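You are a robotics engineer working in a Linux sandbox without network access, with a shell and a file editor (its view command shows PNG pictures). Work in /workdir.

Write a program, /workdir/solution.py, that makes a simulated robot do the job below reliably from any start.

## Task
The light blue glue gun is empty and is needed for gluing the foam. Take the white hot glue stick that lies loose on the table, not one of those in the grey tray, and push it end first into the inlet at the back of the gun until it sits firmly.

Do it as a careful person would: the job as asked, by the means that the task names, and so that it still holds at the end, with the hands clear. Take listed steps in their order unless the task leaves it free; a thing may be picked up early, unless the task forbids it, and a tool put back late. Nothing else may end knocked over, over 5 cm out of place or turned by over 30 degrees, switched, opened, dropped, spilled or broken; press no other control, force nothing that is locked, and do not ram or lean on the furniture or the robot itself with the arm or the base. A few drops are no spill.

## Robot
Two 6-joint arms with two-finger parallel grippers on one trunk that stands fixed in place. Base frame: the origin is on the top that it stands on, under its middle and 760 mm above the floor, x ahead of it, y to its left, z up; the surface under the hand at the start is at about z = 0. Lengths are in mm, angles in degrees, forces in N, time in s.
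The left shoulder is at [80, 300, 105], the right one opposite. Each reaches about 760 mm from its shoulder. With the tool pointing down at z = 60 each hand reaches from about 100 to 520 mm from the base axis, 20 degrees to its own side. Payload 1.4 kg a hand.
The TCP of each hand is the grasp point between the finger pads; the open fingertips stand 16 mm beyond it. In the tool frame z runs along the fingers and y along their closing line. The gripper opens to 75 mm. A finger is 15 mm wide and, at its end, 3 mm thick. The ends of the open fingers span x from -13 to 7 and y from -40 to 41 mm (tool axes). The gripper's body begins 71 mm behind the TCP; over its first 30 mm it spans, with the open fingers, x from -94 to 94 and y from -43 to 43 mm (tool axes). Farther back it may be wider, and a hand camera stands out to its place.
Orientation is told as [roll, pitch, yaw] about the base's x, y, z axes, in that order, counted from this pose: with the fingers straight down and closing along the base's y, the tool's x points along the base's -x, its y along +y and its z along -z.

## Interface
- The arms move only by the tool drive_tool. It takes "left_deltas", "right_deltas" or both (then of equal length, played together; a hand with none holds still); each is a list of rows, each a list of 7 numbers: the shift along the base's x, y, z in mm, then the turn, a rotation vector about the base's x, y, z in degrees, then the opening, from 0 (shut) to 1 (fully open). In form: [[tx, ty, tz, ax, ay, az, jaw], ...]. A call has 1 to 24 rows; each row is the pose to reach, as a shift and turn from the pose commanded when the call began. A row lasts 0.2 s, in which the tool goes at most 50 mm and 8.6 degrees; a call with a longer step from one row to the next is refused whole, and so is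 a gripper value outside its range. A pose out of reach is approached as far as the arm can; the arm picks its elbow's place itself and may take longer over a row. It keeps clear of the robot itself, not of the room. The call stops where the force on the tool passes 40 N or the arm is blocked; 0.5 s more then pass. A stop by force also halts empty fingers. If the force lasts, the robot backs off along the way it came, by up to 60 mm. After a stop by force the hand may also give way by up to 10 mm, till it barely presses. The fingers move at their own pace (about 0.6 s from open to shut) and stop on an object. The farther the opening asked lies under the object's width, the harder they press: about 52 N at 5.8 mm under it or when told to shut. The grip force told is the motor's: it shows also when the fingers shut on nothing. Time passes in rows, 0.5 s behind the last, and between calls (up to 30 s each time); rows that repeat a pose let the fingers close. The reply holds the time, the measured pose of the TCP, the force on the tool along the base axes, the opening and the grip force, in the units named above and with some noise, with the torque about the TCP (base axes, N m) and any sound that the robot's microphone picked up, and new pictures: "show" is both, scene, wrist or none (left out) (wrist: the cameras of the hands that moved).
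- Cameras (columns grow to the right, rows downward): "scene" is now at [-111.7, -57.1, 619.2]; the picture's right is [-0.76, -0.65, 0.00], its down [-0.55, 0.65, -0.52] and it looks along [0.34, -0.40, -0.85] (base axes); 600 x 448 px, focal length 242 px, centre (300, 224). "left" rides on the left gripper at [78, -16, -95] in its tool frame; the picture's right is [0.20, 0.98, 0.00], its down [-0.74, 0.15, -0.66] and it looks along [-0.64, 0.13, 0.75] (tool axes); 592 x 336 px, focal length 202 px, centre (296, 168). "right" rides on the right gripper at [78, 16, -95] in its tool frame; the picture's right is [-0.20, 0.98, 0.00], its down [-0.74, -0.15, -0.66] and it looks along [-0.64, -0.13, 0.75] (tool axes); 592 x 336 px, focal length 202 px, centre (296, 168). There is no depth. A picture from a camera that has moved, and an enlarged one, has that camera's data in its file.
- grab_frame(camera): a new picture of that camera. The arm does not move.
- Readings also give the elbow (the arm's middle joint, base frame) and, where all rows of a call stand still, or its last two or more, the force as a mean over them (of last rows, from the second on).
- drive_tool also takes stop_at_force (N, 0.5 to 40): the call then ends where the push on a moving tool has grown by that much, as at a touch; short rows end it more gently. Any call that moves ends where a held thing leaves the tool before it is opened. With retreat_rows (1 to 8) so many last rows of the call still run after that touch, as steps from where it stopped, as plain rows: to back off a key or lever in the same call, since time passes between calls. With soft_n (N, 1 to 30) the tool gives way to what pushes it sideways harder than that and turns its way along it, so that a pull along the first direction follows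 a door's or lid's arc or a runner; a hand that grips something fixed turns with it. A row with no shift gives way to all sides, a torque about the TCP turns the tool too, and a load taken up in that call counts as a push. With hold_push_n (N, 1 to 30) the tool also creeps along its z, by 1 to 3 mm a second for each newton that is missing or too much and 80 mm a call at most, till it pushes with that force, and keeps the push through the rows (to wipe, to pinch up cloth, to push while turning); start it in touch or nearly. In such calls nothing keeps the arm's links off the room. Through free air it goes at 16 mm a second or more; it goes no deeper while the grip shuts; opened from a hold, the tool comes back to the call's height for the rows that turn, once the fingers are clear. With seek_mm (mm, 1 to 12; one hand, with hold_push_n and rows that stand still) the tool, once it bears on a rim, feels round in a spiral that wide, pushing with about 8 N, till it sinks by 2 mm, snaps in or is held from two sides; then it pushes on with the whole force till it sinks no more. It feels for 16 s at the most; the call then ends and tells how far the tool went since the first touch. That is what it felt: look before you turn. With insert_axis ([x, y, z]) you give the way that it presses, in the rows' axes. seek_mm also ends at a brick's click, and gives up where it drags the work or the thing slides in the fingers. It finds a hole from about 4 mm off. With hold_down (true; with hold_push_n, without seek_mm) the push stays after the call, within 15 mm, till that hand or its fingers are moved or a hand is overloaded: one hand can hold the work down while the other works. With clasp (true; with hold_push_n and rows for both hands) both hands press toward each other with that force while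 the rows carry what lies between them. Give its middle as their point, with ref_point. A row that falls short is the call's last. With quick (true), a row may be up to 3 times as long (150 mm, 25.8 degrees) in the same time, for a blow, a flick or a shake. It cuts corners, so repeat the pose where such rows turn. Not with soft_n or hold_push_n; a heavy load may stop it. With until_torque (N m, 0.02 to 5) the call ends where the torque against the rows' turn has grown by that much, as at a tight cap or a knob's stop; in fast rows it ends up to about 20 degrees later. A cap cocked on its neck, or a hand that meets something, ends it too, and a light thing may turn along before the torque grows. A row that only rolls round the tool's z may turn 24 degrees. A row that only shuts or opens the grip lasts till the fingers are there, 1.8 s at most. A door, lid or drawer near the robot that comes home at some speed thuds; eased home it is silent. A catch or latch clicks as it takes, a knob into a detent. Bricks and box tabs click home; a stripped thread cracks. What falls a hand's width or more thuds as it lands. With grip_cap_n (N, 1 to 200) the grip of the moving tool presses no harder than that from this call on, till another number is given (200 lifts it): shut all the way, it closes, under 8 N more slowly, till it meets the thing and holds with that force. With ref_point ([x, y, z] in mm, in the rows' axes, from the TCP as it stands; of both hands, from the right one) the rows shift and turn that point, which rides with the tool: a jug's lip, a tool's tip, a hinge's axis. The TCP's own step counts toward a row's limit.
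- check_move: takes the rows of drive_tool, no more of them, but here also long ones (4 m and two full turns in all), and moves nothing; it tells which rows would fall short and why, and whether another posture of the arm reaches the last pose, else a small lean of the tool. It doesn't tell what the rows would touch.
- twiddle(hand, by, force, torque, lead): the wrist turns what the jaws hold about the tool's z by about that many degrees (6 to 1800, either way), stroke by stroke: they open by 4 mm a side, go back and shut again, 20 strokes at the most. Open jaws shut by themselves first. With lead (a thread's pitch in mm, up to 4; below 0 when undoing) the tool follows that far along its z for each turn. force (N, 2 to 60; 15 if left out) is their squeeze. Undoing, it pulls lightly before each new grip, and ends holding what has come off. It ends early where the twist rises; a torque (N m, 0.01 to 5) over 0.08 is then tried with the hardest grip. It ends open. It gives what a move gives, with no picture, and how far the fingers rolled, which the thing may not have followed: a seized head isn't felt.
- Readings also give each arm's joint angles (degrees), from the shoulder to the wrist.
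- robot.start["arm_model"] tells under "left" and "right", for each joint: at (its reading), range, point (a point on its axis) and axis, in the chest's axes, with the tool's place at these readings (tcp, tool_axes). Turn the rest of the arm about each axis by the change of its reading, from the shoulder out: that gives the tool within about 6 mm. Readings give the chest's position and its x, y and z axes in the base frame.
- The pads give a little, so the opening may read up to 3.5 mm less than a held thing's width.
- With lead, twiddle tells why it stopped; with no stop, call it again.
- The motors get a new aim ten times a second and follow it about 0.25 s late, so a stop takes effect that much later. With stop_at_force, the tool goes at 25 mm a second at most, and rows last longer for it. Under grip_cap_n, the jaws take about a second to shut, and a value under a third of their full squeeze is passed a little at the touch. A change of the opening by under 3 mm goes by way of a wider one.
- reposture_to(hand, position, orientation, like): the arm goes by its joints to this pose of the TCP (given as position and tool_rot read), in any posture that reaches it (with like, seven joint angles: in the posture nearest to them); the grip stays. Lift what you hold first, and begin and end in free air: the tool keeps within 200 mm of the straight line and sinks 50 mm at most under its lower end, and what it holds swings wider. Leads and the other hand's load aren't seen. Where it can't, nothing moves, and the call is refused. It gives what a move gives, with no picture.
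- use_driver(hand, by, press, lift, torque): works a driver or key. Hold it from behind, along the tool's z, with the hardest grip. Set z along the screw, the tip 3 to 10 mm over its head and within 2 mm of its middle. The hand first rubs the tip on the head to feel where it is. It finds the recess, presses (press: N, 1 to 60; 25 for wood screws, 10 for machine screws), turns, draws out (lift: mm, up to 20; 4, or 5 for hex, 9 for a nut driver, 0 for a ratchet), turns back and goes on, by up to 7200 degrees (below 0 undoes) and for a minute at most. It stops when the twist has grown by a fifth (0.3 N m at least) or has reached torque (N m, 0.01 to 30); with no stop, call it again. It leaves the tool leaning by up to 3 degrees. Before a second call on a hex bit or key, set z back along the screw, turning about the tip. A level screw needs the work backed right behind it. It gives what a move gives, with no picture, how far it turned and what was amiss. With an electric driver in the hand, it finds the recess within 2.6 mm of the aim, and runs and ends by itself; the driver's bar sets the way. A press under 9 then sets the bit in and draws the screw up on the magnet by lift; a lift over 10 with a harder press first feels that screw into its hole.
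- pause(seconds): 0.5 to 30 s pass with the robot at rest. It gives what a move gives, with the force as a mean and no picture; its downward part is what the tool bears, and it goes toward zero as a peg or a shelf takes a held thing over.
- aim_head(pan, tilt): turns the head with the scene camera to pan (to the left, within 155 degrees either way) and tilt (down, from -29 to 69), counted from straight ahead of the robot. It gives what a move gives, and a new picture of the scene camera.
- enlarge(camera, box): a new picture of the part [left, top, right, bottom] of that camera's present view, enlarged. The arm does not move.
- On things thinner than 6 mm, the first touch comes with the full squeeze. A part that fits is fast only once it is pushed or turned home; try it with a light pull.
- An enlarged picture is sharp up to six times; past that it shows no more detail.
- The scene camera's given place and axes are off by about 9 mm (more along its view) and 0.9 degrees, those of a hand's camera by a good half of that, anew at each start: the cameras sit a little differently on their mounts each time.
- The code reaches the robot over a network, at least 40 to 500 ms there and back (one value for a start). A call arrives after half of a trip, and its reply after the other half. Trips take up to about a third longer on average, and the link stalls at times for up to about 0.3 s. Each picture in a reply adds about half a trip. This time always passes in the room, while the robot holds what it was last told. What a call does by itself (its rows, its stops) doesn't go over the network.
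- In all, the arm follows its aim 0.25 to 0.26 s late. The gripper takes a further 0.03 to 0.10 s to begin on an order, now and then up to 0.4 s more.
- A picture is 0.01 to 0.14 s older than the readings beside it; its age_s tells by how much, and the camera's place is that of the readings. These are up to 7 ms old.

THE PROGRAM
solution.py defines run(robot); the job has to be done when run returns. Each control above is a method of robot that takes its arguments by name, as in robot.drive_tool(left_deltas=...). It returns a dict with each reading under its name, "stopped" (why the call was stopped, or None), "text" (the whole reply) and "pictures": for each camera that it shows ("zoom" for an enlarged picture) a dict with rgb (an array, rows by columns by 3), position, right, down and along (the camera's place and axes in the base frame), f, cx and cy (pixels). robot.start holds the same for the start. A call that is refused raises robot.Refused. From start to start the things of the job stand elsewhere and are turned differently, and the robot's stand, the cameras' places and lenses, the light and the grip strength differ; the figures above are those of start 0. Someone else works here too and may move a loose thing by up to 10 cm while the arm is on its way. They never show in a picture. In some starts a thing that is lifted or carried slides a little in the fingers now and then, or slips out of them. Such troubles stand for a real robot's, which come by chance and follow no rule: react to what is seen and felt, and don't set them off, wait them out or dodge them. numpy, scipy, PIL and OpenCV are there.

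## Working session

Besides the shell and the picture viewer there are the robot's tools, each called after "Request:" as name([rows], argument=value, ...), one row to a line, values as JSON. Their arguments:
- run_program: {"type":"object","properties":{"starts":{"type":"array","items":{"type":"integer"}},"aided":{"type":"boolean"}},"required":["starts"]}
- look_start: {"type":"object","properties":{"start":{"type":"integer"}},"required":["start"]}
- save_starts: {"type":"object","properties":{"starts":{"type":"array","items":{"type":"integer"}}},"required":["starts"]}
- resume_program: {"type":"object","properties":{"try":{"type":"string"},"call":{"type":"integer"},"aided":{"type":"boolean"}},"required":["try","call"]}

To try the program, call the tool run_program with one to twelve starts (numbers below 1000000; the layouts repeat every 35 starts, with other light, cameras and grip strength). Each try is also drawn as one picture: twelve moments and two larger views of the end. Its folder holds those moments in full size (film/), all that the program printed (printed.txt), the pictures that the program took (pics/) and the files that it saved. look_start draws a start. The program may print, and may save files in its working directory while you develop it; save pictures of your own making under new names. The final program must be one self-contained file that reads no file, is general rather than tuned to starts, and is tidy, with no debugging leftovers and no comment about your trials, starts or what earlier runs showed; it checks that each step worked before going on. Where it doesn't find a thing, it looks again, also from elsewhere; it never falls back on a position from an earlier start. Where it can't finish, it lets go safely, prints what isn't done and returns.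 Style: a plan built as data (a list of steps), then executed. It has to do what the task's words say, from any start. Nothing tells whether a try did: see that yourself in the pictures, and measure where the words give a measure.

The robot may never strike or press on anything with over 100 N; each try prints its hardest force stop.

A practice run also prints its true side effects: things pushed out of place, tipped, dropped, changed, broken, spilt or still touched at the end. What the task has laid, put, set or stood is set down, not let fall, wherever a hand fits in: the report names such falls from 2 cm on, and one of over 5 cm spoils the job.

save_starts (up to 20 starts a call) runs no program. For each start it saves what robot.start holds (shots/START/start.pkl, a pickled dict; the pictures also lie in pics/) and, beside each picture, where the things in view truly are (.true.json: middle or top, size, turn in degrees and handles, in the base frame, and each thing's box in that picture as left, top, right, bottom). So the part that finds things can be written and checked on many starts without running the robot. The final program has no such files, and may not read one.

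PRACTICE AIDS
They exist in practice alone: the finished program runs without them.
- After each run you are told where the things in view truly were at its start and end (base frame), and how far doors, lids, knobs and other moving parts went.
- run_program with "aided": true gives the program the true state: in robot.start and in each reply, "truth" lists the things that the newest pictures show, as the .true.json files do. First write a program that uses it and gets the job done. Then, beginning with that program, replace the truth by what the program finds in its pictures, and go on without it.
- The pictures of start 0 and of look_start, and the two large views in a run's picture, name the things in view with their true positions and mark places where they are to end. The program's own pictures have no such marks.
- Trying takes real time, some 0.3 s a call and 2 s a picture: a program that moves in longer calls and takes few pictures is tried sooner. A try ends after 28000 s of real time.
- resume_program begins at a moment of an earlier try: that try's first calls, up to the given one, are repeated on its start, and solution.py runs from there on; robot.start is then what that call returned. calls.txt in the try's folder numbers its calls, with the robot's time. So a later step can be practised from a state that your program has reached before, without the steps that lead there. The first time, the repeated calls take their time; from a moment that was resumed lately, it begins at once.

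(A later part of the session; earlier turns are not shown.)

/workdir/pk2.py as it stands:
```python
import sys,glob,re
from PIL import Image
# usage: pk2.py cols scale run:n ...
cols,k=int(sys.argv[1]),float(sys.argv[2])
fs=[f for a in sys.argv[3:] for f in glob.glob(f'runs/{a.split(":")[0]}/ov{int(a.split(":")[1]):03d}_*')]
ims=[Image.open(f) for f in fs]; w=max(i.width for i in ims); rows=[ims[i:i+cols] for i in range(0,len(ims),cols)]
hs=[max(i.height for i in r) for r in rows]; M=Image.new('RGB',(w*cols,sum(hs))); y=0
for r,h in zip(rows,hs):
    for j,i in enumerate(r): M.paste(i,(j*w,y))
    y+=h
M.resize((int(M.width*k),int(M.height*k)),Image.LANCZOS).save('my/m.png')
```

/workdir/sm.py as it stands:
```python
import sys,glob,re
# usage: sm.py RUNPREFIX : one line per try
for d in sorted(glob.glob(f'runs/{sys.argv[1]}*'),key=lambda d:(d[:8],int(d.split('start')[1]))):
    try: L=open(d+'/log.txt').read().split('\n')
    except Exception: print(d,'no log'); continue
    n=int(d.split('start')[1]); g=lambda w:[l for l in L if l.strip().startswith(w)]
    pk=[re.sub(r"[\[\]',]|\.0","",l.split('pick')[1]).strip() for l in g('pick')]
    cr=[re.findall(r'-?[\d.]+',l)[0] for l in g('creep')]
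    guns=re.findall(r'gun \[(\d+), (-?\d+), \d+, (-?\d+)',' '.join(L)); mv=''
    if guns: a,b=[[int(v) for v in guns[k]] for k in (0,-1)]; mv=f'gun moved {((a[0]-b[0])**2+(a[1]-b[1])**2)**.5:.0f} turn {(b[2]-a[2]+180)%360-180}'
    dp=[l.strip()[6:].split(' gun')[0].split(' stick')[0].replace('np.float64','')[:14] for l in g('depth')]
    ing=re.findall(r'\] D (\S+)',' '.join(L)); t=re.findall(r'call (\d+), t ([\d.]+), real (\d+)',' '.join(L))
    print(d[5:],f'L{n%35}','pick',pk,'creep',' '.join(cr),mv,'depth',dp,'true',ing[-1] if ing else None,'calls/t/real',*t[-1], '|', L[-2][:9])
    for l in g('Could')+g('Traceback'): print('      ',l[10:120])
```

Request:
run_program(starts=[139,73,141,143,146,148,150,152], aided=true)

```text
start 139: the program ran to its end; ended at 217 s after 151 calls; force stops 0; side effects: none; picture: runs/038_start139/film.png
truly, at the start (base frame, mm): hot glue stick middle [304.0, -374.0, 5.0], turned 34.0 degrees; glue gun inlet top [250.0, -191.0, 70.0], turned 38.0 degrees; glue gun plug middle [508.0, -320.0, 45.0], turned -90.0 degrees; glue gun cord middle [322.0, -279.0, 7.0]; bamboo board middle [311.0, 334.0, 8.0], turned -97.0 degrees; long foam slab middle [515.0, 320.0, 11.0], turned -96.0 degrees; foam crumb middle [458.0, 202.0, 3.0], turned -75.0 degrees; felt pen middle [251.0, 287.0, 21.0], turned -37.0 degrees; glue gun middle [269.0, -187.0, 55.0], turned -168.0 degrees; card fence middle [250.0, 350.0, 16.0], turned -126.0 degrees; socket switch middle [587.0, -320.0, 38.0], turned to -11.0 degrees (shut -11.0, open 11.0); small foam block middle [488.0, 135.0, 11.0], turned -81.0 degrees; foam crumb middle [495.0, 448.0, 3.0], turned -25.0 degrees; pen cap middle [204.0, 224.0, 22.0], turned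 -37.0 degrees; pen cap middle [490.0, -117.0, 10.0], turned 179.0 degrees; card offcut middle [388.0, 95.0, 0.0], turned -70.0 degrees
truly, at the end (base frame, mm): hot glue stick middle [284.0, -185.0, 100.0], turned -145.0 degrees; glue gun inlet top [244.0, -192.0, 70.0], turned 38.0 degrees; glue gun middle [262.0, -188.0, 55.0], turned -169.0 degrees; glue gun trigger middle [255.0, -190.0, 31.0], turned to -0.0 degrees (shut 0.0, open 24.0); felt pen middle [251.0, 287.0, 21.0], turned -37.0 degrees; card fence middle [250.0, 350.0, 16.0], turned -126.0 degrees; pen cap middle [204.0, 224.0, 22.0], turned -37.0 degrees; glue gun cord middle [321.0, -280.0, 7.0]; bamboo board middle [311.0, 334.0, 8.0], turned -97.0 degrees; wire stand middle [202.0, -200.0, 9.0], turned to -0.0 degrees (shut 0.0, open 125.0); glue gun plug middle [508.0, -320.0, 45.0], turned -90.0 degrees
truly, parts that move: socket switch turns from -11 (shut) to 11 (open) degrees: -11 at the start, -11 to -11 on the way, -11 at the end; glue gun trigger turns from 0 (shut) to 24 (open) degrees: -0 at the start, -0 to -0 on the way, -0 at the end; wire stand turns from 0 (shut) to 125 (open) degrees: -0 at the start, -0 to -0 on the way, -0 at the end
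TROUBLE stick [-89.8  17.1   0. ] -14.840777003620403
Could not pick the stick up: the stick is not where it was.
Done: the stick sits firmly in the gun.

start 73: the program ran to its end; ended at 214 s after 139 calls; force stops 0; side effects: none; picture: runs/038_start73/film.png
truly, at the start (base frame, mm): glue gun inlet top [358.0, -104.0, 70.0], turned -71.0 degrees; glue gun cord middle [355.0, -288.0, 6.0]; bamboo board middle [361.0, 334.0, 8.0], turned -97.0 degrees; felt pen middle [301.0, 287.0, 21.0], turned -37.0 degrees; card fence middle [300.0, 350.0, 16.0], turned -126.0 degrees; glue gun plug middle [558.0, -320.0, 45.0], turned -90.0 degrees; foam crumb middle [508.0, 202.0, 3.0], turned -75.0 degrees; glue gun middle [355.0, -122.0, 54.0], turned 82.0 degrees; pen cap middle [254.0, 224.0, 22.0], turned -37.0 degrees; long foam slab middle [565.0, 320.0, 11.0], turned -96.0 degrees; glue gun trigger middle [357.0, -115.0, 30.0], turned to -0.0 degrees (shut 0.0, open 24.0); card offcut middle [438.0, 95.0, 0.0], turned -70.0 degrees; small foam block middle [538.0, 135.0, 11.0], turned -81.0 degrees; card offcut middle [410.0, 86.0, 0.0], turned 0.0 degrees; pen cap middle [540.0, -117.0, 10.0], turned 179.0 degrees; socket switch middle [637.0, -320.0, 38.0], turned to -11.0 degrees (shut -11.0, open 11.0)
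truly, at the end (base frame, mm): hot glue stick middle [351.0, -141.0, 97.0], turned 20.0 degrees; glue gun inlet top [358.0, -100.0, 69.0], turned -71.0 degrees; felt pen middle [301.0, 287.0, 21.0], turned -37.0 degrees; pen cap middle [254.0, 224.0, 22.0], turned -37.0 degrees; card fence middle [300.0, 350.0, 16.0], turned -126.0 degrees; glue gun middle [355.0, -119.0, 53.0], turned 82.0 degrees; glue gun cord middle [355.0, -288.0, 6.0]; bamboo board middle [361.0, 334.0, 8.0], turned -97.0 degrees
truly, parts that move: glue gun trigger turns from 0 (shut) to 24 (open) degrees: -0 at the start, -0 to -0 on the way, -0 at the end; socket switch turns from -11 (shut) to 11 (open) degrees: -11 at the start, -11 to -11 on the way, -11 at the end; wire stand turns from 0 (shut) to 125 (open) degrees: -0 at the start, -0 to -0 on the way, -0 at the end
TROUBLE stick [ 87.3 -39.    0. ] 12.74952331893433
Could not pick the stick up: the stick is not where it was.
Done: the stick sits firmly in the gun.

start 141: the program ran to its end; ended at 198 s after 146 calls; force stops 0; side effects: none; picture: runs/038_start141/film.png
truly, at the start (base frame, mm): glue gun inlet top [283.0, -183.0, 69.0], turned -91.0 degrees; bamboo board middle [311.0, 284.0, 8.0], turned -97.0 degrees; glue gun plug middle [508.0, -370.0, 45.0], turned -90.0 degrees; glue gun cord middle [296.0, -347.0, 6.0]; long foam slab middle [515.0, 270.0, 11.0], turned -96.0 degrees; glue gun middle [274.0, -200.0, 53.0], turned 62.0 degrees; glue gun trigger middle [278.0, -193.0, 29.0], turned to -0.0 degrees (shut 0.0, open 24.0); card fence middle [250.0, 300.0, 16.0], turned -126.0 degrees; foam crumb middle [495.0, 398.0, 3.0], turned -25.0 degrees; pen cap middle [490.0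, -167.0, 10.0], turned 179.0 degrees; felt pen middle [251.0, 237.0, 21.0], turned -37.0 degrees; foam crumb middle [458.0, 152.0, 3.0], turned -75.0 degrees; pen cap middle [520.0, -171.0, 10.0], turned 180.0 degrees; craft chick middle [531.0, 436.0, 38.0], turned -104.0 degrees; socket switch middle [587.0, -370.0, 38.0], turned to -11.0 degrees (shut -11.0, open 11.0); pen cap middle [550.0, -167.0, 10.0], turned -180.0 degrees
truly, at the end (base frame, mm): hot glue stick middle [262.0, -220.0, 97.0], turned 124.0 degrees; glue gun inlet top [282.0, -183.0, 69.0], turned -91.0 degrees; glue gun middle [273.0, -200.0, 53.0], turned 62.0 degrees; glue gun trigger middle [277.0, -193.0, 29.0], turned to -0.0 degrees (shut 0.0, open 24.0); glue gun cord middle [296.0, -347.0, 6.0]; card fence middle [250.0, 300.0, 16.0], turned -126.0 degrees; felt pen middle [251.0, 237.0, 21.0], turned -37.0 degrees; bamboo board middle [311.0, 284.0, 8.0], turned -97.0 degrees; pen cap middle [204.0, 174.0, 22.0], turned -37.0 degrees; wire stand middle [303.0, -144.0, 9.0], turned to -0.0 degrees (shut 0.0, open 125.0)
truly, parts that move: glue gun trigger turns from 0 (shut) to 24 (open) degrees: -0 at the start, -0 to -0 on the way, -0 at the end; socket switch turns from -11 (shut) to 11 (open) degrees: -11 at the start, -11 to -11 on the way, -11 at the end; wire stand turns from 0 (shut) to 125 (open) degrees: -0 at the start, -0 to -0 on the way, -0 at the end
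TROUBLE stick [-19.   46.1   0. ] 10.749243752115845
Could not bring the stick behind the inlet: the gun is not where it was.
Done: the stick sits firmly in the gun.

start 143: the program ran to its end; ended at 915 s after 581 calls; force stops 0; side effects: none; picture: runs/038_start143/film.png
truly, at the start (base frame, mm): glue gun inlet top [358.0, -104.0, 70.0], turned -71.0 degrees; glue gun cord middle [355.0, -288.0, 6.0]; bamboo board middle [361.0, 334.0, 8.0], turned -97.0 degrees; felt pen middle [301.0, 287.0, 21.0], turned -37.0 degrees; card fence middle [300.0, 350.0, 16.0], turned -126.0 degrees; glue gun plug middle [558.0, -320.0, 45.0], turned -90.0 degrees; foam crumb middle [508.0, 202.0, 3.0], turned -75.0 degrees; glue gun middle [355.0, -122.0, 54.0], turned 82.0 degrees; pen cap middle [254.0, 224.0, 22.0], turned -37.0 degrees; long foam slab middle [565.0, 320.0, 11.0], turned -96.0 degrees; glue gun trigger middle [357.0, -115.0, 30.0], turned to -0.0 degrees (shut 0.0, open 24.0); card offcut middle [438.0, 95.0, 0.0], turned -70.0 degrees; small foam block middle [538.0, 135.0, 11.0], turned -81.0 degrees; card offcut middle [410.0, 86.0, 0.0], turned 0.0 degrees; pen cap middle [540.0, -117.0, 10.0], turned 179.0 degrees; socket switch middle [637.0, -320.0, 38.0], turned to -11.0 degrees (shut -11.0, open 11.0)
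truly, at the end (base frame, mm): hot glue stick middle [355.0, -142.0, 97.0], turned -125.0 degrees; glue gun inlet top [361.0, -101.0, 69.0], turned -72.0 degrees; felt pen middle [301.0, 287.0, 21.0], turned -37.0 degrees; pen cap middle [254.0, 224.0, 22.0], turned -37.0 degrees; card fence middle [300.0, 350.0, 16.0], turned -126.0 degrees; glue gun middle [358.0, -119.0, 53.0], turned 81.0 degrees; glue gun cord middle [355.0, -288.0, 6.0]; bamboo board middle [361.0, 334.0, 8.0], turned -97.0 degrees
truly, parts that move: glue gun trigger turns from 0 (shut) to 24 (open) degrees: -0 at the start, -0 to -0 on the way, -0 at the end; socket switch turns from -11 (shut) to 11 (open) degrees: -11 at the start, -11 to -11 on the way, -11 at the end; wire stand turns from 0 (shut) to 125 (open) degrees: -0 at the start, -0 to 0.1 on the way, -0 at the end
TROUBLE stick [ 32.3 -78.8   0. ] 3.95430074164328
Could not pick the stick up: the stick is not where it was.
Could not feed it in: the stick did not enter the inlet.
Could not feed it in: the hand does not see the inlet.
Could not line it up with the inlet: the stick was not seen at the inlet.
Could not bring the stick behind the inlet: it has to be taken anew.
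Could not take hold of gun and stick: the gun is not where it was.
Could not take hold of gun and stick: the gun is not where it was.
Done: the stick sits firmly in the gun.

start 146: the program ran to its end; ended at 230 s after 143 calls; force stops 0; side effects: none; picture: runs/038_start146/film.png
truly, at the start (base frame, mm): glue gun inlet top [280.0, -97.0, 69.0], turned -69.0 degrees; bamboo board middle [361.0, 334.0, 8.0], turned -97.0 degrees; glue gun cord middle [347.0, -295.0, 6.0]; felt pen middle [301.0, 287.0, 21.0], turned -37.0 degrees; card fence middle [300.0, 350.0, 16.0], turned -126.0 degrees; foam crumb middle [508.0, 202.0, 3.0], turned -75.0 degrees; glue gun plug middle [558.0, -320.0, 45.0], turned -90.0 degrees; pen cap middle [254.0, 224.0, 22.0], turned -37.0 degrees; long foam slab middle [565.0, 320.0, 11.0], turned -96.0 degrees; glue gun middle [279.0, -115.0, 53.0], turned 84.0 degrees; card offcut middle [438.0, 95.0, 0.0], turned -70.0 degrees; small foam block middle [538.0, 135.0, 11.0], turned -81.0 degrees; card offcut middle [410.0, 86.0, 0.0], turned 0.0 degrees; glue gun trigger middle [279.0, -107.0, 29.0], turned to -0.0 degrees (shut 0.0, open 24.0); card offcut middle [466.0, 86.0, 0.0], turned 70.0 degrees; socket switch middle [637.0, -320.0, 38.0], turned to -11.0 degrees (shut -11.0, open 11.0)
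truly, at the end (base frame, mm): hot glue stick middle [278.0, -138.0, 97.0], turned 2.0 degrees; glue gun inlet top [282.0, -97.0, 69.0], turned -68.0 degrees; felt pen middle [301.0, 287.0, 21.0], turned -37.0 degrees; pen cap middle [254.0, 224.0, 22.0], turned -37.0 degrees; card fence middle [300.0, 350.0, 16.0], turned -126.0 degrees; glue gun middle [281.0, -115.0, 53.0], turned 84.0 degrees; bamboo board middle [361.0, 334.0, 8.0], turned -97.0 degrees; glue gun cord middle [347.0, -295.0, 6.0]; glue gun trigger middle [281.0, -107.0, 29.0], turned to -0.0 degrees (shut 0.0, open 24.0)
truly, parts that move: glue gun trigger turns from 0 (shut) to 24 (open) degrees: -0 at the start, -0 to -0 on the way, -0 at the end; socket switch turns from -11 (shut) to 11 (open) degrees: -11 at the start, -11 to -11 on the way, -11 at the end; wire stand turns from 0 (shut) to 125 (open) degrees: -0 at the start, -0 to 0.1 on the way, -0 at the end
TROUBLE gun [79.6 -8.3  0. ] 8.920004062308593
Could not line it up with the inlet: the gun is not where it was.
Done: the stick sits firmly in the gun.

start 148: the program ran to its end; ended at 438 s after 431 calls; force stops 0; side effects: none; picture: runs/038_start148/film.png
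truly, at the start (base frame, mm): hot glue stick middle [464.0, -226.0, 4.0], turned -96.0 degrees; glue gun inlet top [277.0, -165.0, 71.0], turned 89.0 degrees; bamboo board middle [361.0, 334.0, 8.0], turned -97.0 degrees; glue gun cord middle [367.0, -251.0, 6.0]; felt pen middle [301.0, 287.0, 21.0], turned -37.0 degrees; card fence middle [300.0, 350.0, 16.0], turned -126.0 degrees; pen cap middle [254.0, 224.0, 22.0], turned -37.0 degrees; glue gun plug middle [558.0, -320.0, 45.0], turned -90.0 degrees; long foam slab middle [565.0, 320.0, 11.0], turned -96.0 degrees; glue gun middle [286.0, -149.0, 55.0], turned -113.0 degrees; glue gun trigger middle [284.0, -157.0, 31.0], turned to -0.0 degrees (shut 0.0, open 24.0); card offcut middle [438.0, 95.0, 0.0], turned -70.0 degrees; small foam block middle [538.0, 135.0, 11.0], turned -81.0 degrees; card offcut middle [410.0, 86.0, 0.0], turned 0.0 degrees; card offcut middle [466.0, 86.0, 0.0], turned 70.0 degrees; pen cap middle [540.0, -117.0, 10.0], turned 179.0 degrees
truly, at the end (base frame, mm): hot glue stick middle [282.0, -135.0, 99.0], turned -68.0 degrees; glue gun inlet top [268.0, -174.0, 70.0], turned 89.0 degrees; felt pen middle [301.0, 287.0, 21.0], turned -37.0 degrees; pen cap middle [254.0, 224.0, 22.0], turned -37.0 degrees; card fence middle [300.0, 350.0, 16.0], turned -126.0 degrees; bamboo board middle [361.0, 334.0, 8.0], turned -97.0 degrees; glue gun middle [276.0, -157.0, 55.0], turned -114.0 degrees; glue gun trigger middle [275.0, -165.0, 31.0], turned to -0.0 degrees (shut 0.0, open 24.0); wire stand middle [254.0, -217.0, 11.0], turned to -0.0 degrees (shut 0.0, open 125.0)
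truly, parts that move: glue gun trigger turns from 0 (shut) to 24 (open) degrees: -0 at the start, -0 to -0 on the way, -0 at the end; wire stand turns from 0 (shut) to 125 (open) degrees: -0 at the start, -0 to -0 on the way, -0 at the end; socket switch turns from -11 (shut) to 11 (open) degrees: -11 at the start, -11 to -11 on the way, -11 at the end
TROUBLE gun [ -2.9 -86.3   0. ] 7.764005980156583
Could not line it up with the inlet: the gun is not where it was.
Could not line it up with the inlet: the stick was not seen at the inlet.
Could not line it up with the inlet: the hand does not see the inlet.
Could not bring the stick behind the inlet: it has to be taken anew.
Could not line it up with the inlet: the hand does not see the inlet.
Done: the stick sits firmly in the gun.

start 150: the program ran to its end; ended at 206 s after 157 calls; force stops 0; side effects: none; picture: runs/038_start150/film.png
truly, at the start (base frame, mm): hot glue stick middle [477.0, -243.0, 4.0], turned -79.0 degrees; glue gun inlet top [298.0, -174.0, 71.0], turned 92.0 degrees; bamboo board middle [361.0, 284.0, 8.0], turned -97.0 degrees; glue gun cord middle [373.0, -282.0, 6.0]; card fence middle [300.0, 300.0, 16.0], turned -126.0 degrees; felt pen middle [301.0, 237.0, 21.0], turned -37.0 degrees; glue gun middle [306.0, -157.0, 55.0], turned -116.0 degrees; glue gun trigger middle [302.0, -165.0, 31.0], turned to -0.0 degrees (shut 0.0, open 24.0); glue gun plug middle [558.0, -370.0, 45.0], turned -90.0 degrees; long foam slab middle [565.0, 270.0, 11.0], turned -96.0 degrees; pen cap middle [254.0, 174.0, 22.0], turned -37.0 degrees; foam crumb middle [508.0, 152.0, 3.0], turned -75.0 degrees; pen cap middle [540.0, -167.0, 10.0], turned 179.0 degrees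; pen cap middle [570.0, -171.0, 10.0], turned 180.0 degrees; hot glue stick middle [430.0, -85.0, 7.0], turned -5.0 degrees; hot glue stick middle [446.0, -87.0, 7.0], turned -4.0 degrees
truly, at the end (base frame, mm): hot glue stick middle [319.0, -140.0, 98.0], turned -18.0 degrees; glue gun inlet top [300.0, -177.0, 71.0], turned 92.0 degrees; glue gun middle [308.0, -161.0, 55.0], turned -117.0 degrees; glue gun trigger middle [304.0, -169.0, 31.0], turned to -0.0 degrees (shut 0.0, open 24.0); wire stand middle [279.0, -218.0, 12.0], turned to -0.0 degrees (shut 0.0, open 125.0); card fence middle [300.0, 300.0, 16.0], turned -126.0 degrees; felt pen middle [301.0, 237.0, 21.0], turned -37.0 degrees; glue gun cord middle [374.0, -283.0, 7.0]; pen cap middle [254.0, 174.0, 22.0], turned -37.0 degrees; bamboo board middle [361.0, 284.0, 8.0], turned -97.0 degrees
truly, parts that move: glue gun trigger turns from 0 (shut) to 24 (open) degrees: -0 at the start, -0 to -0 on the way, -0 at the end; wire stand turns from 0 (shut) to 125 (open) degrees: -0 at the start, -0 to -0 on the way, -0 at the end; socket switch turns from -11 (shut) to 11 (open) degrees: -11 at the start, -11 to -11 on the way, -11 at the end
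TROUBLE stick [-63.9   4.2   0. ] 17.496355247209983
Could not pick the stick up: the stick is not where it was.
Done: the stick sits firmly in the gun.

start 152: the program ran to its end; ended at 307 s after 247 calls; force stops 0; side effects: none; picture: runs/038_start152/film.png
truly, at the start (base frame, mm): glue gun inlet top [305.0, -107.0, 69.0], turned -97.0 degrees; bamboo board middle [361.0, 334.0, 8.0], turned -97.0 degrees; glue gun cord middle [348.0, -295.0, 6.0]; felt pen middle [301.0, 287.0, 21.0], turned -37.0 degrees; card fence middle [300.0, 350.0, 16.0], turned -126.0 degrees; glue gun plug middle [558.0, -320.0, 45.0], turned -90.0 degrees; foam crumb middle [508.0, 202.0, 3.0], turned -75.0 degrees; pen cap middle [254.0, 224.0, 22.0], turned -37.0 degrees; long foam slab middle [565.0, 320.0, 11.0], turned -96.0 degrees; glue gun middle [294.0, -122.0, 53.0], turned 55.0 degrees; glue gun trigger middle [299.0, -115.0, 29.0], turned to -0.0 degrees (shut 0.0, open 24.0); card offcut middle [438.0, 95.0, 0.0], turned -70.0 degrees; small foam block middle [538.0, 135.0, 11.0], turned -81.0 degrees; card offcut middle [410.0, 86.0, 0.0], turned 0.0 degrees; pen cap middle [540.0, -117.0, 10.0], turned 179.0 degrees; socket switch middle [637.0, -320.0, 38.0], turned to -11.0 degrees (shut -11.0, open 11.0)
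truly, at the end (base frame, mm): hot glue stick middle [282.0, -140.0, 97.0], turned 83.0 degrees; glue gun inlet top [305.0, -105.0, 69.0], turned -96.0 degrees; glue gun middle [294.0, -121.0, 53.0], turned 57.0 degrees; felt pen middle [301.0, 287.0, 21.0], turned -37.0 degrees; glue gun cord middle [348.0, -295.0, 6.0]; pen cap middle [254.0, 224.0, 22.0], turned -37.0 degrees; card fence middle [300.0, 350.0, 16.0], turned -126.0 degrees; glue gun trigger middle [299.0, -114.0, 29.0], turned to -0.0 degrees (shut 0.0, open 24.0)
truly, parts that move: glue gun trigger turns from 0 (shut) to 24 (open) degrees: -0 at the start, -0 to -0 on the way, -0 at the end; socket switch turns from -11 (shut) to 11 (open) degrees: -11 at the start, -11 to -11 on the way, -11 at the end; wire stand turns from 0 (shut) to 125 (open) degrees: -0 at the start, -0 to 0.1 on the way, -0 at the end
TROUBLE gun [-24.9  78.9   0. ] -2.472098405520878
Could not bring the stick behind the inlet: the gun is not where it was.
Could not feed it in: the stick was not seen at the inlet.
Could not line it up with the inlet: the hand does not see the inlet.
Could not bring the stick behind the inlet: it has to be taken anew.
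Done: the stick sits firmly in the gun.
```

```bash
cd /workdir && python3 sm.py 038 | grep -v "^   " | cut -c1-210 | sed -E 's/ calls.t.real.*//'; A=""; for s in 141 143 148 152; do for n in $(grep -B1 -E "does not see the inlet|(bring|take hold).*not where it was" runs/038_start$s/log.txt | grep "gun share" | sed -E 's/ *#([0-9]+).*/\1/'); do A="$A 038_start$s:$n"; done; done; echo $A; python3 pk2.py 3 0.75 $A
```

```text
038_start73 L3 pick ['0.6 r 16 44 0', '0.3 l -8 48 0', '0.3 l -8 48 0'] creep 7.6 26.2 gun moved 3 turn 0 depth ['1 40.6'] true 41.4
038_start139 L34 pick ['1.2 r 22 44 8', '1.7 r -8 44 -8', '1.7 r -8 44 -8'] creep 8.2 25.5 gun moved 7 turn -1 depth ['1 40.7'] true 41.0
038_start141 L1 pick ['0.2 l 0 44 0', '0.5 l -8 48 0'] creep 7.1 26.5 gun moved 1 turn 0 depth ['1 40.4'] true 41.0
038_start143 L3 pick ['0.4 r 8 48 0', '0.3 l -8 48 0', '0.3 l -8 48 0', '0.4 r 8 48 0', '0.7 r 8 48 0'] creep 2.2 2.4 2.3 2.3 2.4 2.5 8.2 27.3 gun moved 4 turn -1 depth ['1 39.8'] true 41.5
038_start146 L6 pick ['0.3 l -8 48 0', '0.3 l -8 48 0'] creep 8.2 26.7 gun moved 2 turn 0 depth ['1 40.1'] true 41.7
038_start148 L8 pick ['0 r 0 48 0', '0 r 0 48 0', '0.2 r 0 48 0', '0.1 r 0 48 0'] creep 1.5 1.5 2.5 1.3 1.4 7.3 27.4 gun moved 13 turn -1 depth ['1 41.6'] true 40.9
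038_start150 L10 pick ['1.4 r 0 44 0', '0.2 r 0 48 -8', '0.1 r 8 48 0'] creep 8.2 26.1 gun moved 4 turn -1 depth ['1 None', '1 40.7'] true 41.9
038_start152 L12 pick ['0 l 0 48 0', '0 l 0 48 0', '1.3 l -8 48 0', '1.3 l -8 48 0'] creep 8. 26.9 gun moved 1 turn 2 depth ['1 40.0'] true 41.1
038_start141:8 038_start143:400 038_start143:480 038_start143:486 038_start148:32 038_start148:50 038_start152:8 038_start152:66
```

View /workdir/my/m.png

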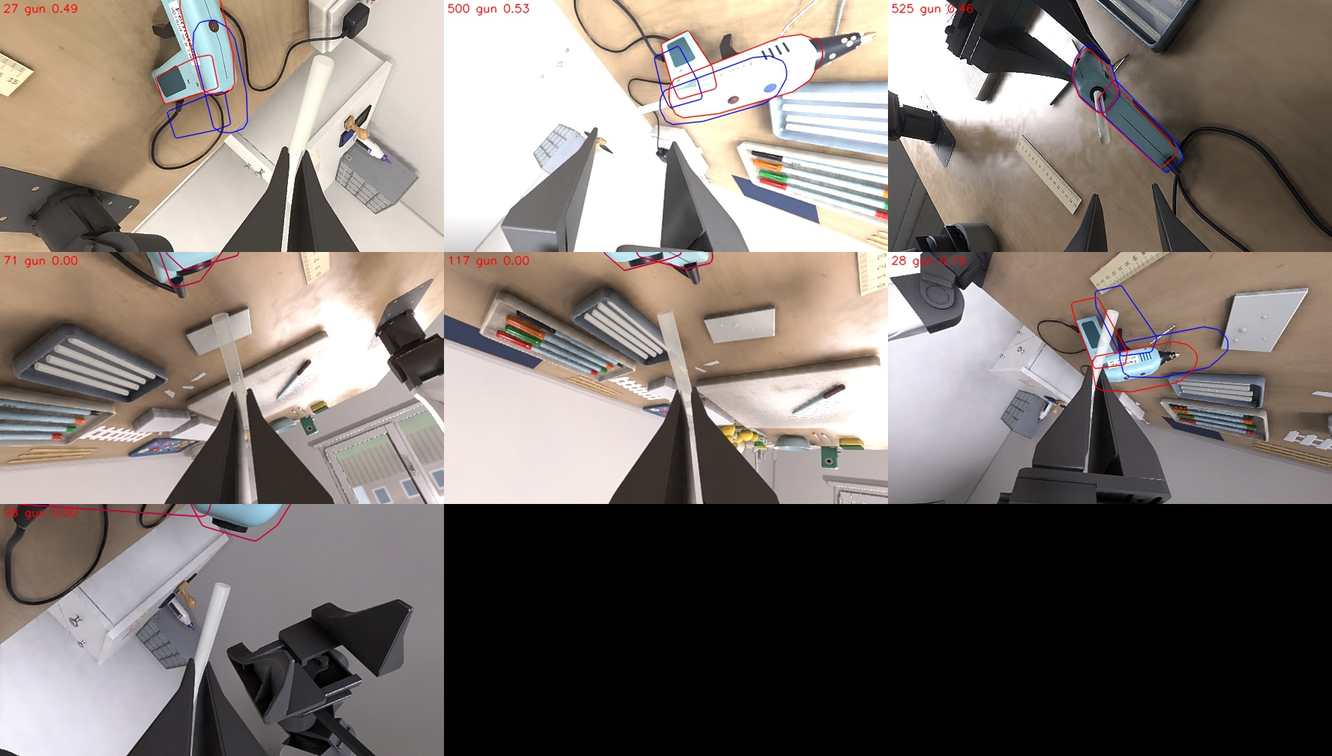

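```bash
cd /workdir && F='s/ (gun|stick) \[-?[0-9]+, [^]]*\]//g; s/ +/ /g; s/, t [0-9.]+, real [0-9]+//'; grep -B13 -m1 "does not see the inlet" runs/038_start148/log.txt | grep -v bias | sed -E "$F" | cut -c1-110; grep mount runs/038_start{148,152,143}/log.txt | cut -c10-; for s in 143 148; do grep -E "creep|view [-0-9]" runs/038_start$s/log.txt | uniq | sed -E "$F"; done; sed -n '/== feed it in/,/creep/p' runs/038_start143/log.txt | grep -v "bias\|out " | sed -n '2,11p' | sed -E "$F"
```

```text
 end 0.58 0.7
 out 45.8
 #27 gun share 0.93 shift [ 0.1 -0. -0.1] turn [0. 0. 0.]
 #28 sides 0.80 off [ 3.5 10.9] w 7.0 len 74
 end 0.69 1.4
 stick off 1.8 tip [-34.4 -0.9 -1.7] way [4.2 4. ] in-gun [-35.7 -13. -4.1] D -35.2
 #29 sides 0.79 off [1. 0.8] w 7.7 len 27
 end 0.52 0.4
 out 45.8
 #30 gun share 0.94 shift [ 0.5 0. -0.1] turn [ 0.1 -0. 0. ]
 #31 sides 0.81 off [0.5 4.1] w 7.6 len 88
 #32 gun share 0.00 shift [0. 0. 0.] turn [0. 0. 0.]
Could not line it up with the inlet: the hand does not see the inlet.
start148/log.txt:    mount 0.81 [ 1.6  1.4 -1.6]
start148/log.txt:    mount 0.73 [-13.4  -0.9   8.4]
start152/log.txt:    mount 0.72 [-6.6 -6.2  1.2]
start152/log.txt:    mount 0.84 [ 0.2  3.3 -1.9]
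start143/log.txt:    mount 0.70 [ 1.1 -3.  -3.3]
start143/log.txt:    mount 0.86 [ 10.1  -2.  -11.7]
 view -70.0 [('hand', -9, 0.39)]
 creep [2.2 5.2] [ 2.2 -0.2 0.5] in-gun [ 2.6 1. -7.2] D 1.3
 creep [2.4 4.8] [ 2.4 0.6 -0.5] in-gun [ 1.5 1.7 -9.3] D 0.9
 creep [2.3 4.5] [ 2.3 1. -0.7] in-gun [ 2.3 1.8 -8.7] D 1.7
 creep [2.3 4.7] [ 2.3 0.6 -1.3] in-gun [ 2.1 1.7 -10.1] D 0.5
 creep [2.4 4.6] [ 2.4 -1.1 -0.7] in-gun [ 2.2 -0.3 -10. ] D 1.5
 creep [2.5 5.6] [ 2.5 -0.2 0.4] in-gun [ 1.7 0.8 -7.9] D 1.2
 view -30.0 [('hand', -44, 0.57)]
 view -10.0 [('hand', 62, 0.19)]
 view -80.0 [('hand', -9, 0.13)]
 creep [8.2 1. ] [ 8.2 -0.3 -0.6] in-gun [ 8.5 0.2 -1.7] D 8.3
 creep [27.3 0.4] [27.3 0. 0.7] in-gun [28.1 -1.4 -2.3] D 27.9
 view 10.0 [('hand', -73, 0.41)]
 view -20.0 [('head', -46, 0.58)]
 view -10.0 [('hand', -77, 0.52)]
 view -20.0 [('hand', -46, 0.22)]
 view 10.0 [('hand', -77, 0.52)]
 view 60.0 [('hand', 19, 0.79)]
 creep [1.5 4.7] [1.5 0.1 0.1] in-gun [ 1.5 -5.1 -1.9] D 1.6
 creep [1.5 5.2] [ 1.5 -0. -1. ] in-gun [ 0.3 -4.9 -4. ] D 1.4
 creep [2.5 5.2] [ 2.5 -0.4 0.2] in-gun [ 1.4 -1.4 -4.4] D 1.8
 creep [1.3 5.6] [ 1.3 0.1 -1.4] in-gun [ 0.9 -6.8 -3.5] D 1.2
 creep [1.4 4.9] [ 1.4 -0.7 -0.2] in-gun [ 0.8 -5.5 -2.4] D 1.9
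 creep [7.3 0.5] [7.3 0.5 1.7] in-gun [ 6.9 -5.3 -1.7] D 7.3
 creep [27.4 0. ] [27.4 0.7 1.7] in-gun [26.1 -4.1 -1.3] D 26.5
 #25 sides 0.02 off [3. 3.5] w 7.0 len 34
 #26 gun share 0.83 shift [-0.5 -0.9 -2.3] turn [ 2.6 -0.7 -0.3]
 #27 sides 0.99 off [1.2 0.8] w 6.9 len 88
 #28 gun share 0.79 shift [ 7.8 -6.5 5. ] turn [0.2 0.7 0.7]
 stick off 2.4 tip [-2. -1.2 -2.6] way [ 0.1 -0. ] in-gun [-2.8 0.1 -9.9] D -2.9
 #29 sides 0.03 off [2.3 2.4] w 7.0 len 34
 #30 gun share 0.83 shift [-0.4 -0.5 -2.1] turn [ 2.6 -0.8 0.2]
 #31 sides 0.97 off [0.1 0. ] w 6.9 len 88
 #32 gun share 0.75 shift [ 9.3 -6.2 2.2] turn [0. 0.7 0.6]
 stick off 0.4 tip [-0.2 -0.3 -2.3] way [0.1 0.3] in-gun [-0.6 0.4 -9.6] D -0.7
```

```bash
cd /workdir && ls && wc -l kin.py vis.py gunfit.py fine.py plan.py main.py
```

```text
b.sh
ba.py
cat.sh
chk.py
chk2.py
data
dev.py
dv.py
e.py
ed.py
ex1.py
ex2.py
ex3.py
ex4.py
ex5.py
ex6.py
ex7.py
ex8.py
fine.py
fine_v1.py
fine_v2.py
fine_v3.py
fine_v4.py
fl.sh
gm.py
gunfit.py
gunfit_v3.py
keep
kin.py
kin_old.py
lg.sh
lib0.py
lib1.py
lj.py
main.py
main_v1.py
main_v2.py
main_v3.py
main_v4.py
mont.py
mv.py
my
og.py
ov.py
own.py
own2.py
own3.py
pics
pk.py
pk2.py
plan.py
plan_v1.py
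plan_v2.py
plan_v3.py
plan_v4.py
runs
sheet.py
shots
sm.py
solution.py
start0
survey.py
t.py
t1.py
t2.py
t3.py
tg.py
trouble.py
vis.py
wd.py
x1.py
x2.py
   99 kin.py
   94 vis.py
  118 gunfit.py
  251 fine.py
  242 plan.py
  722 main.py
 1526 total
```

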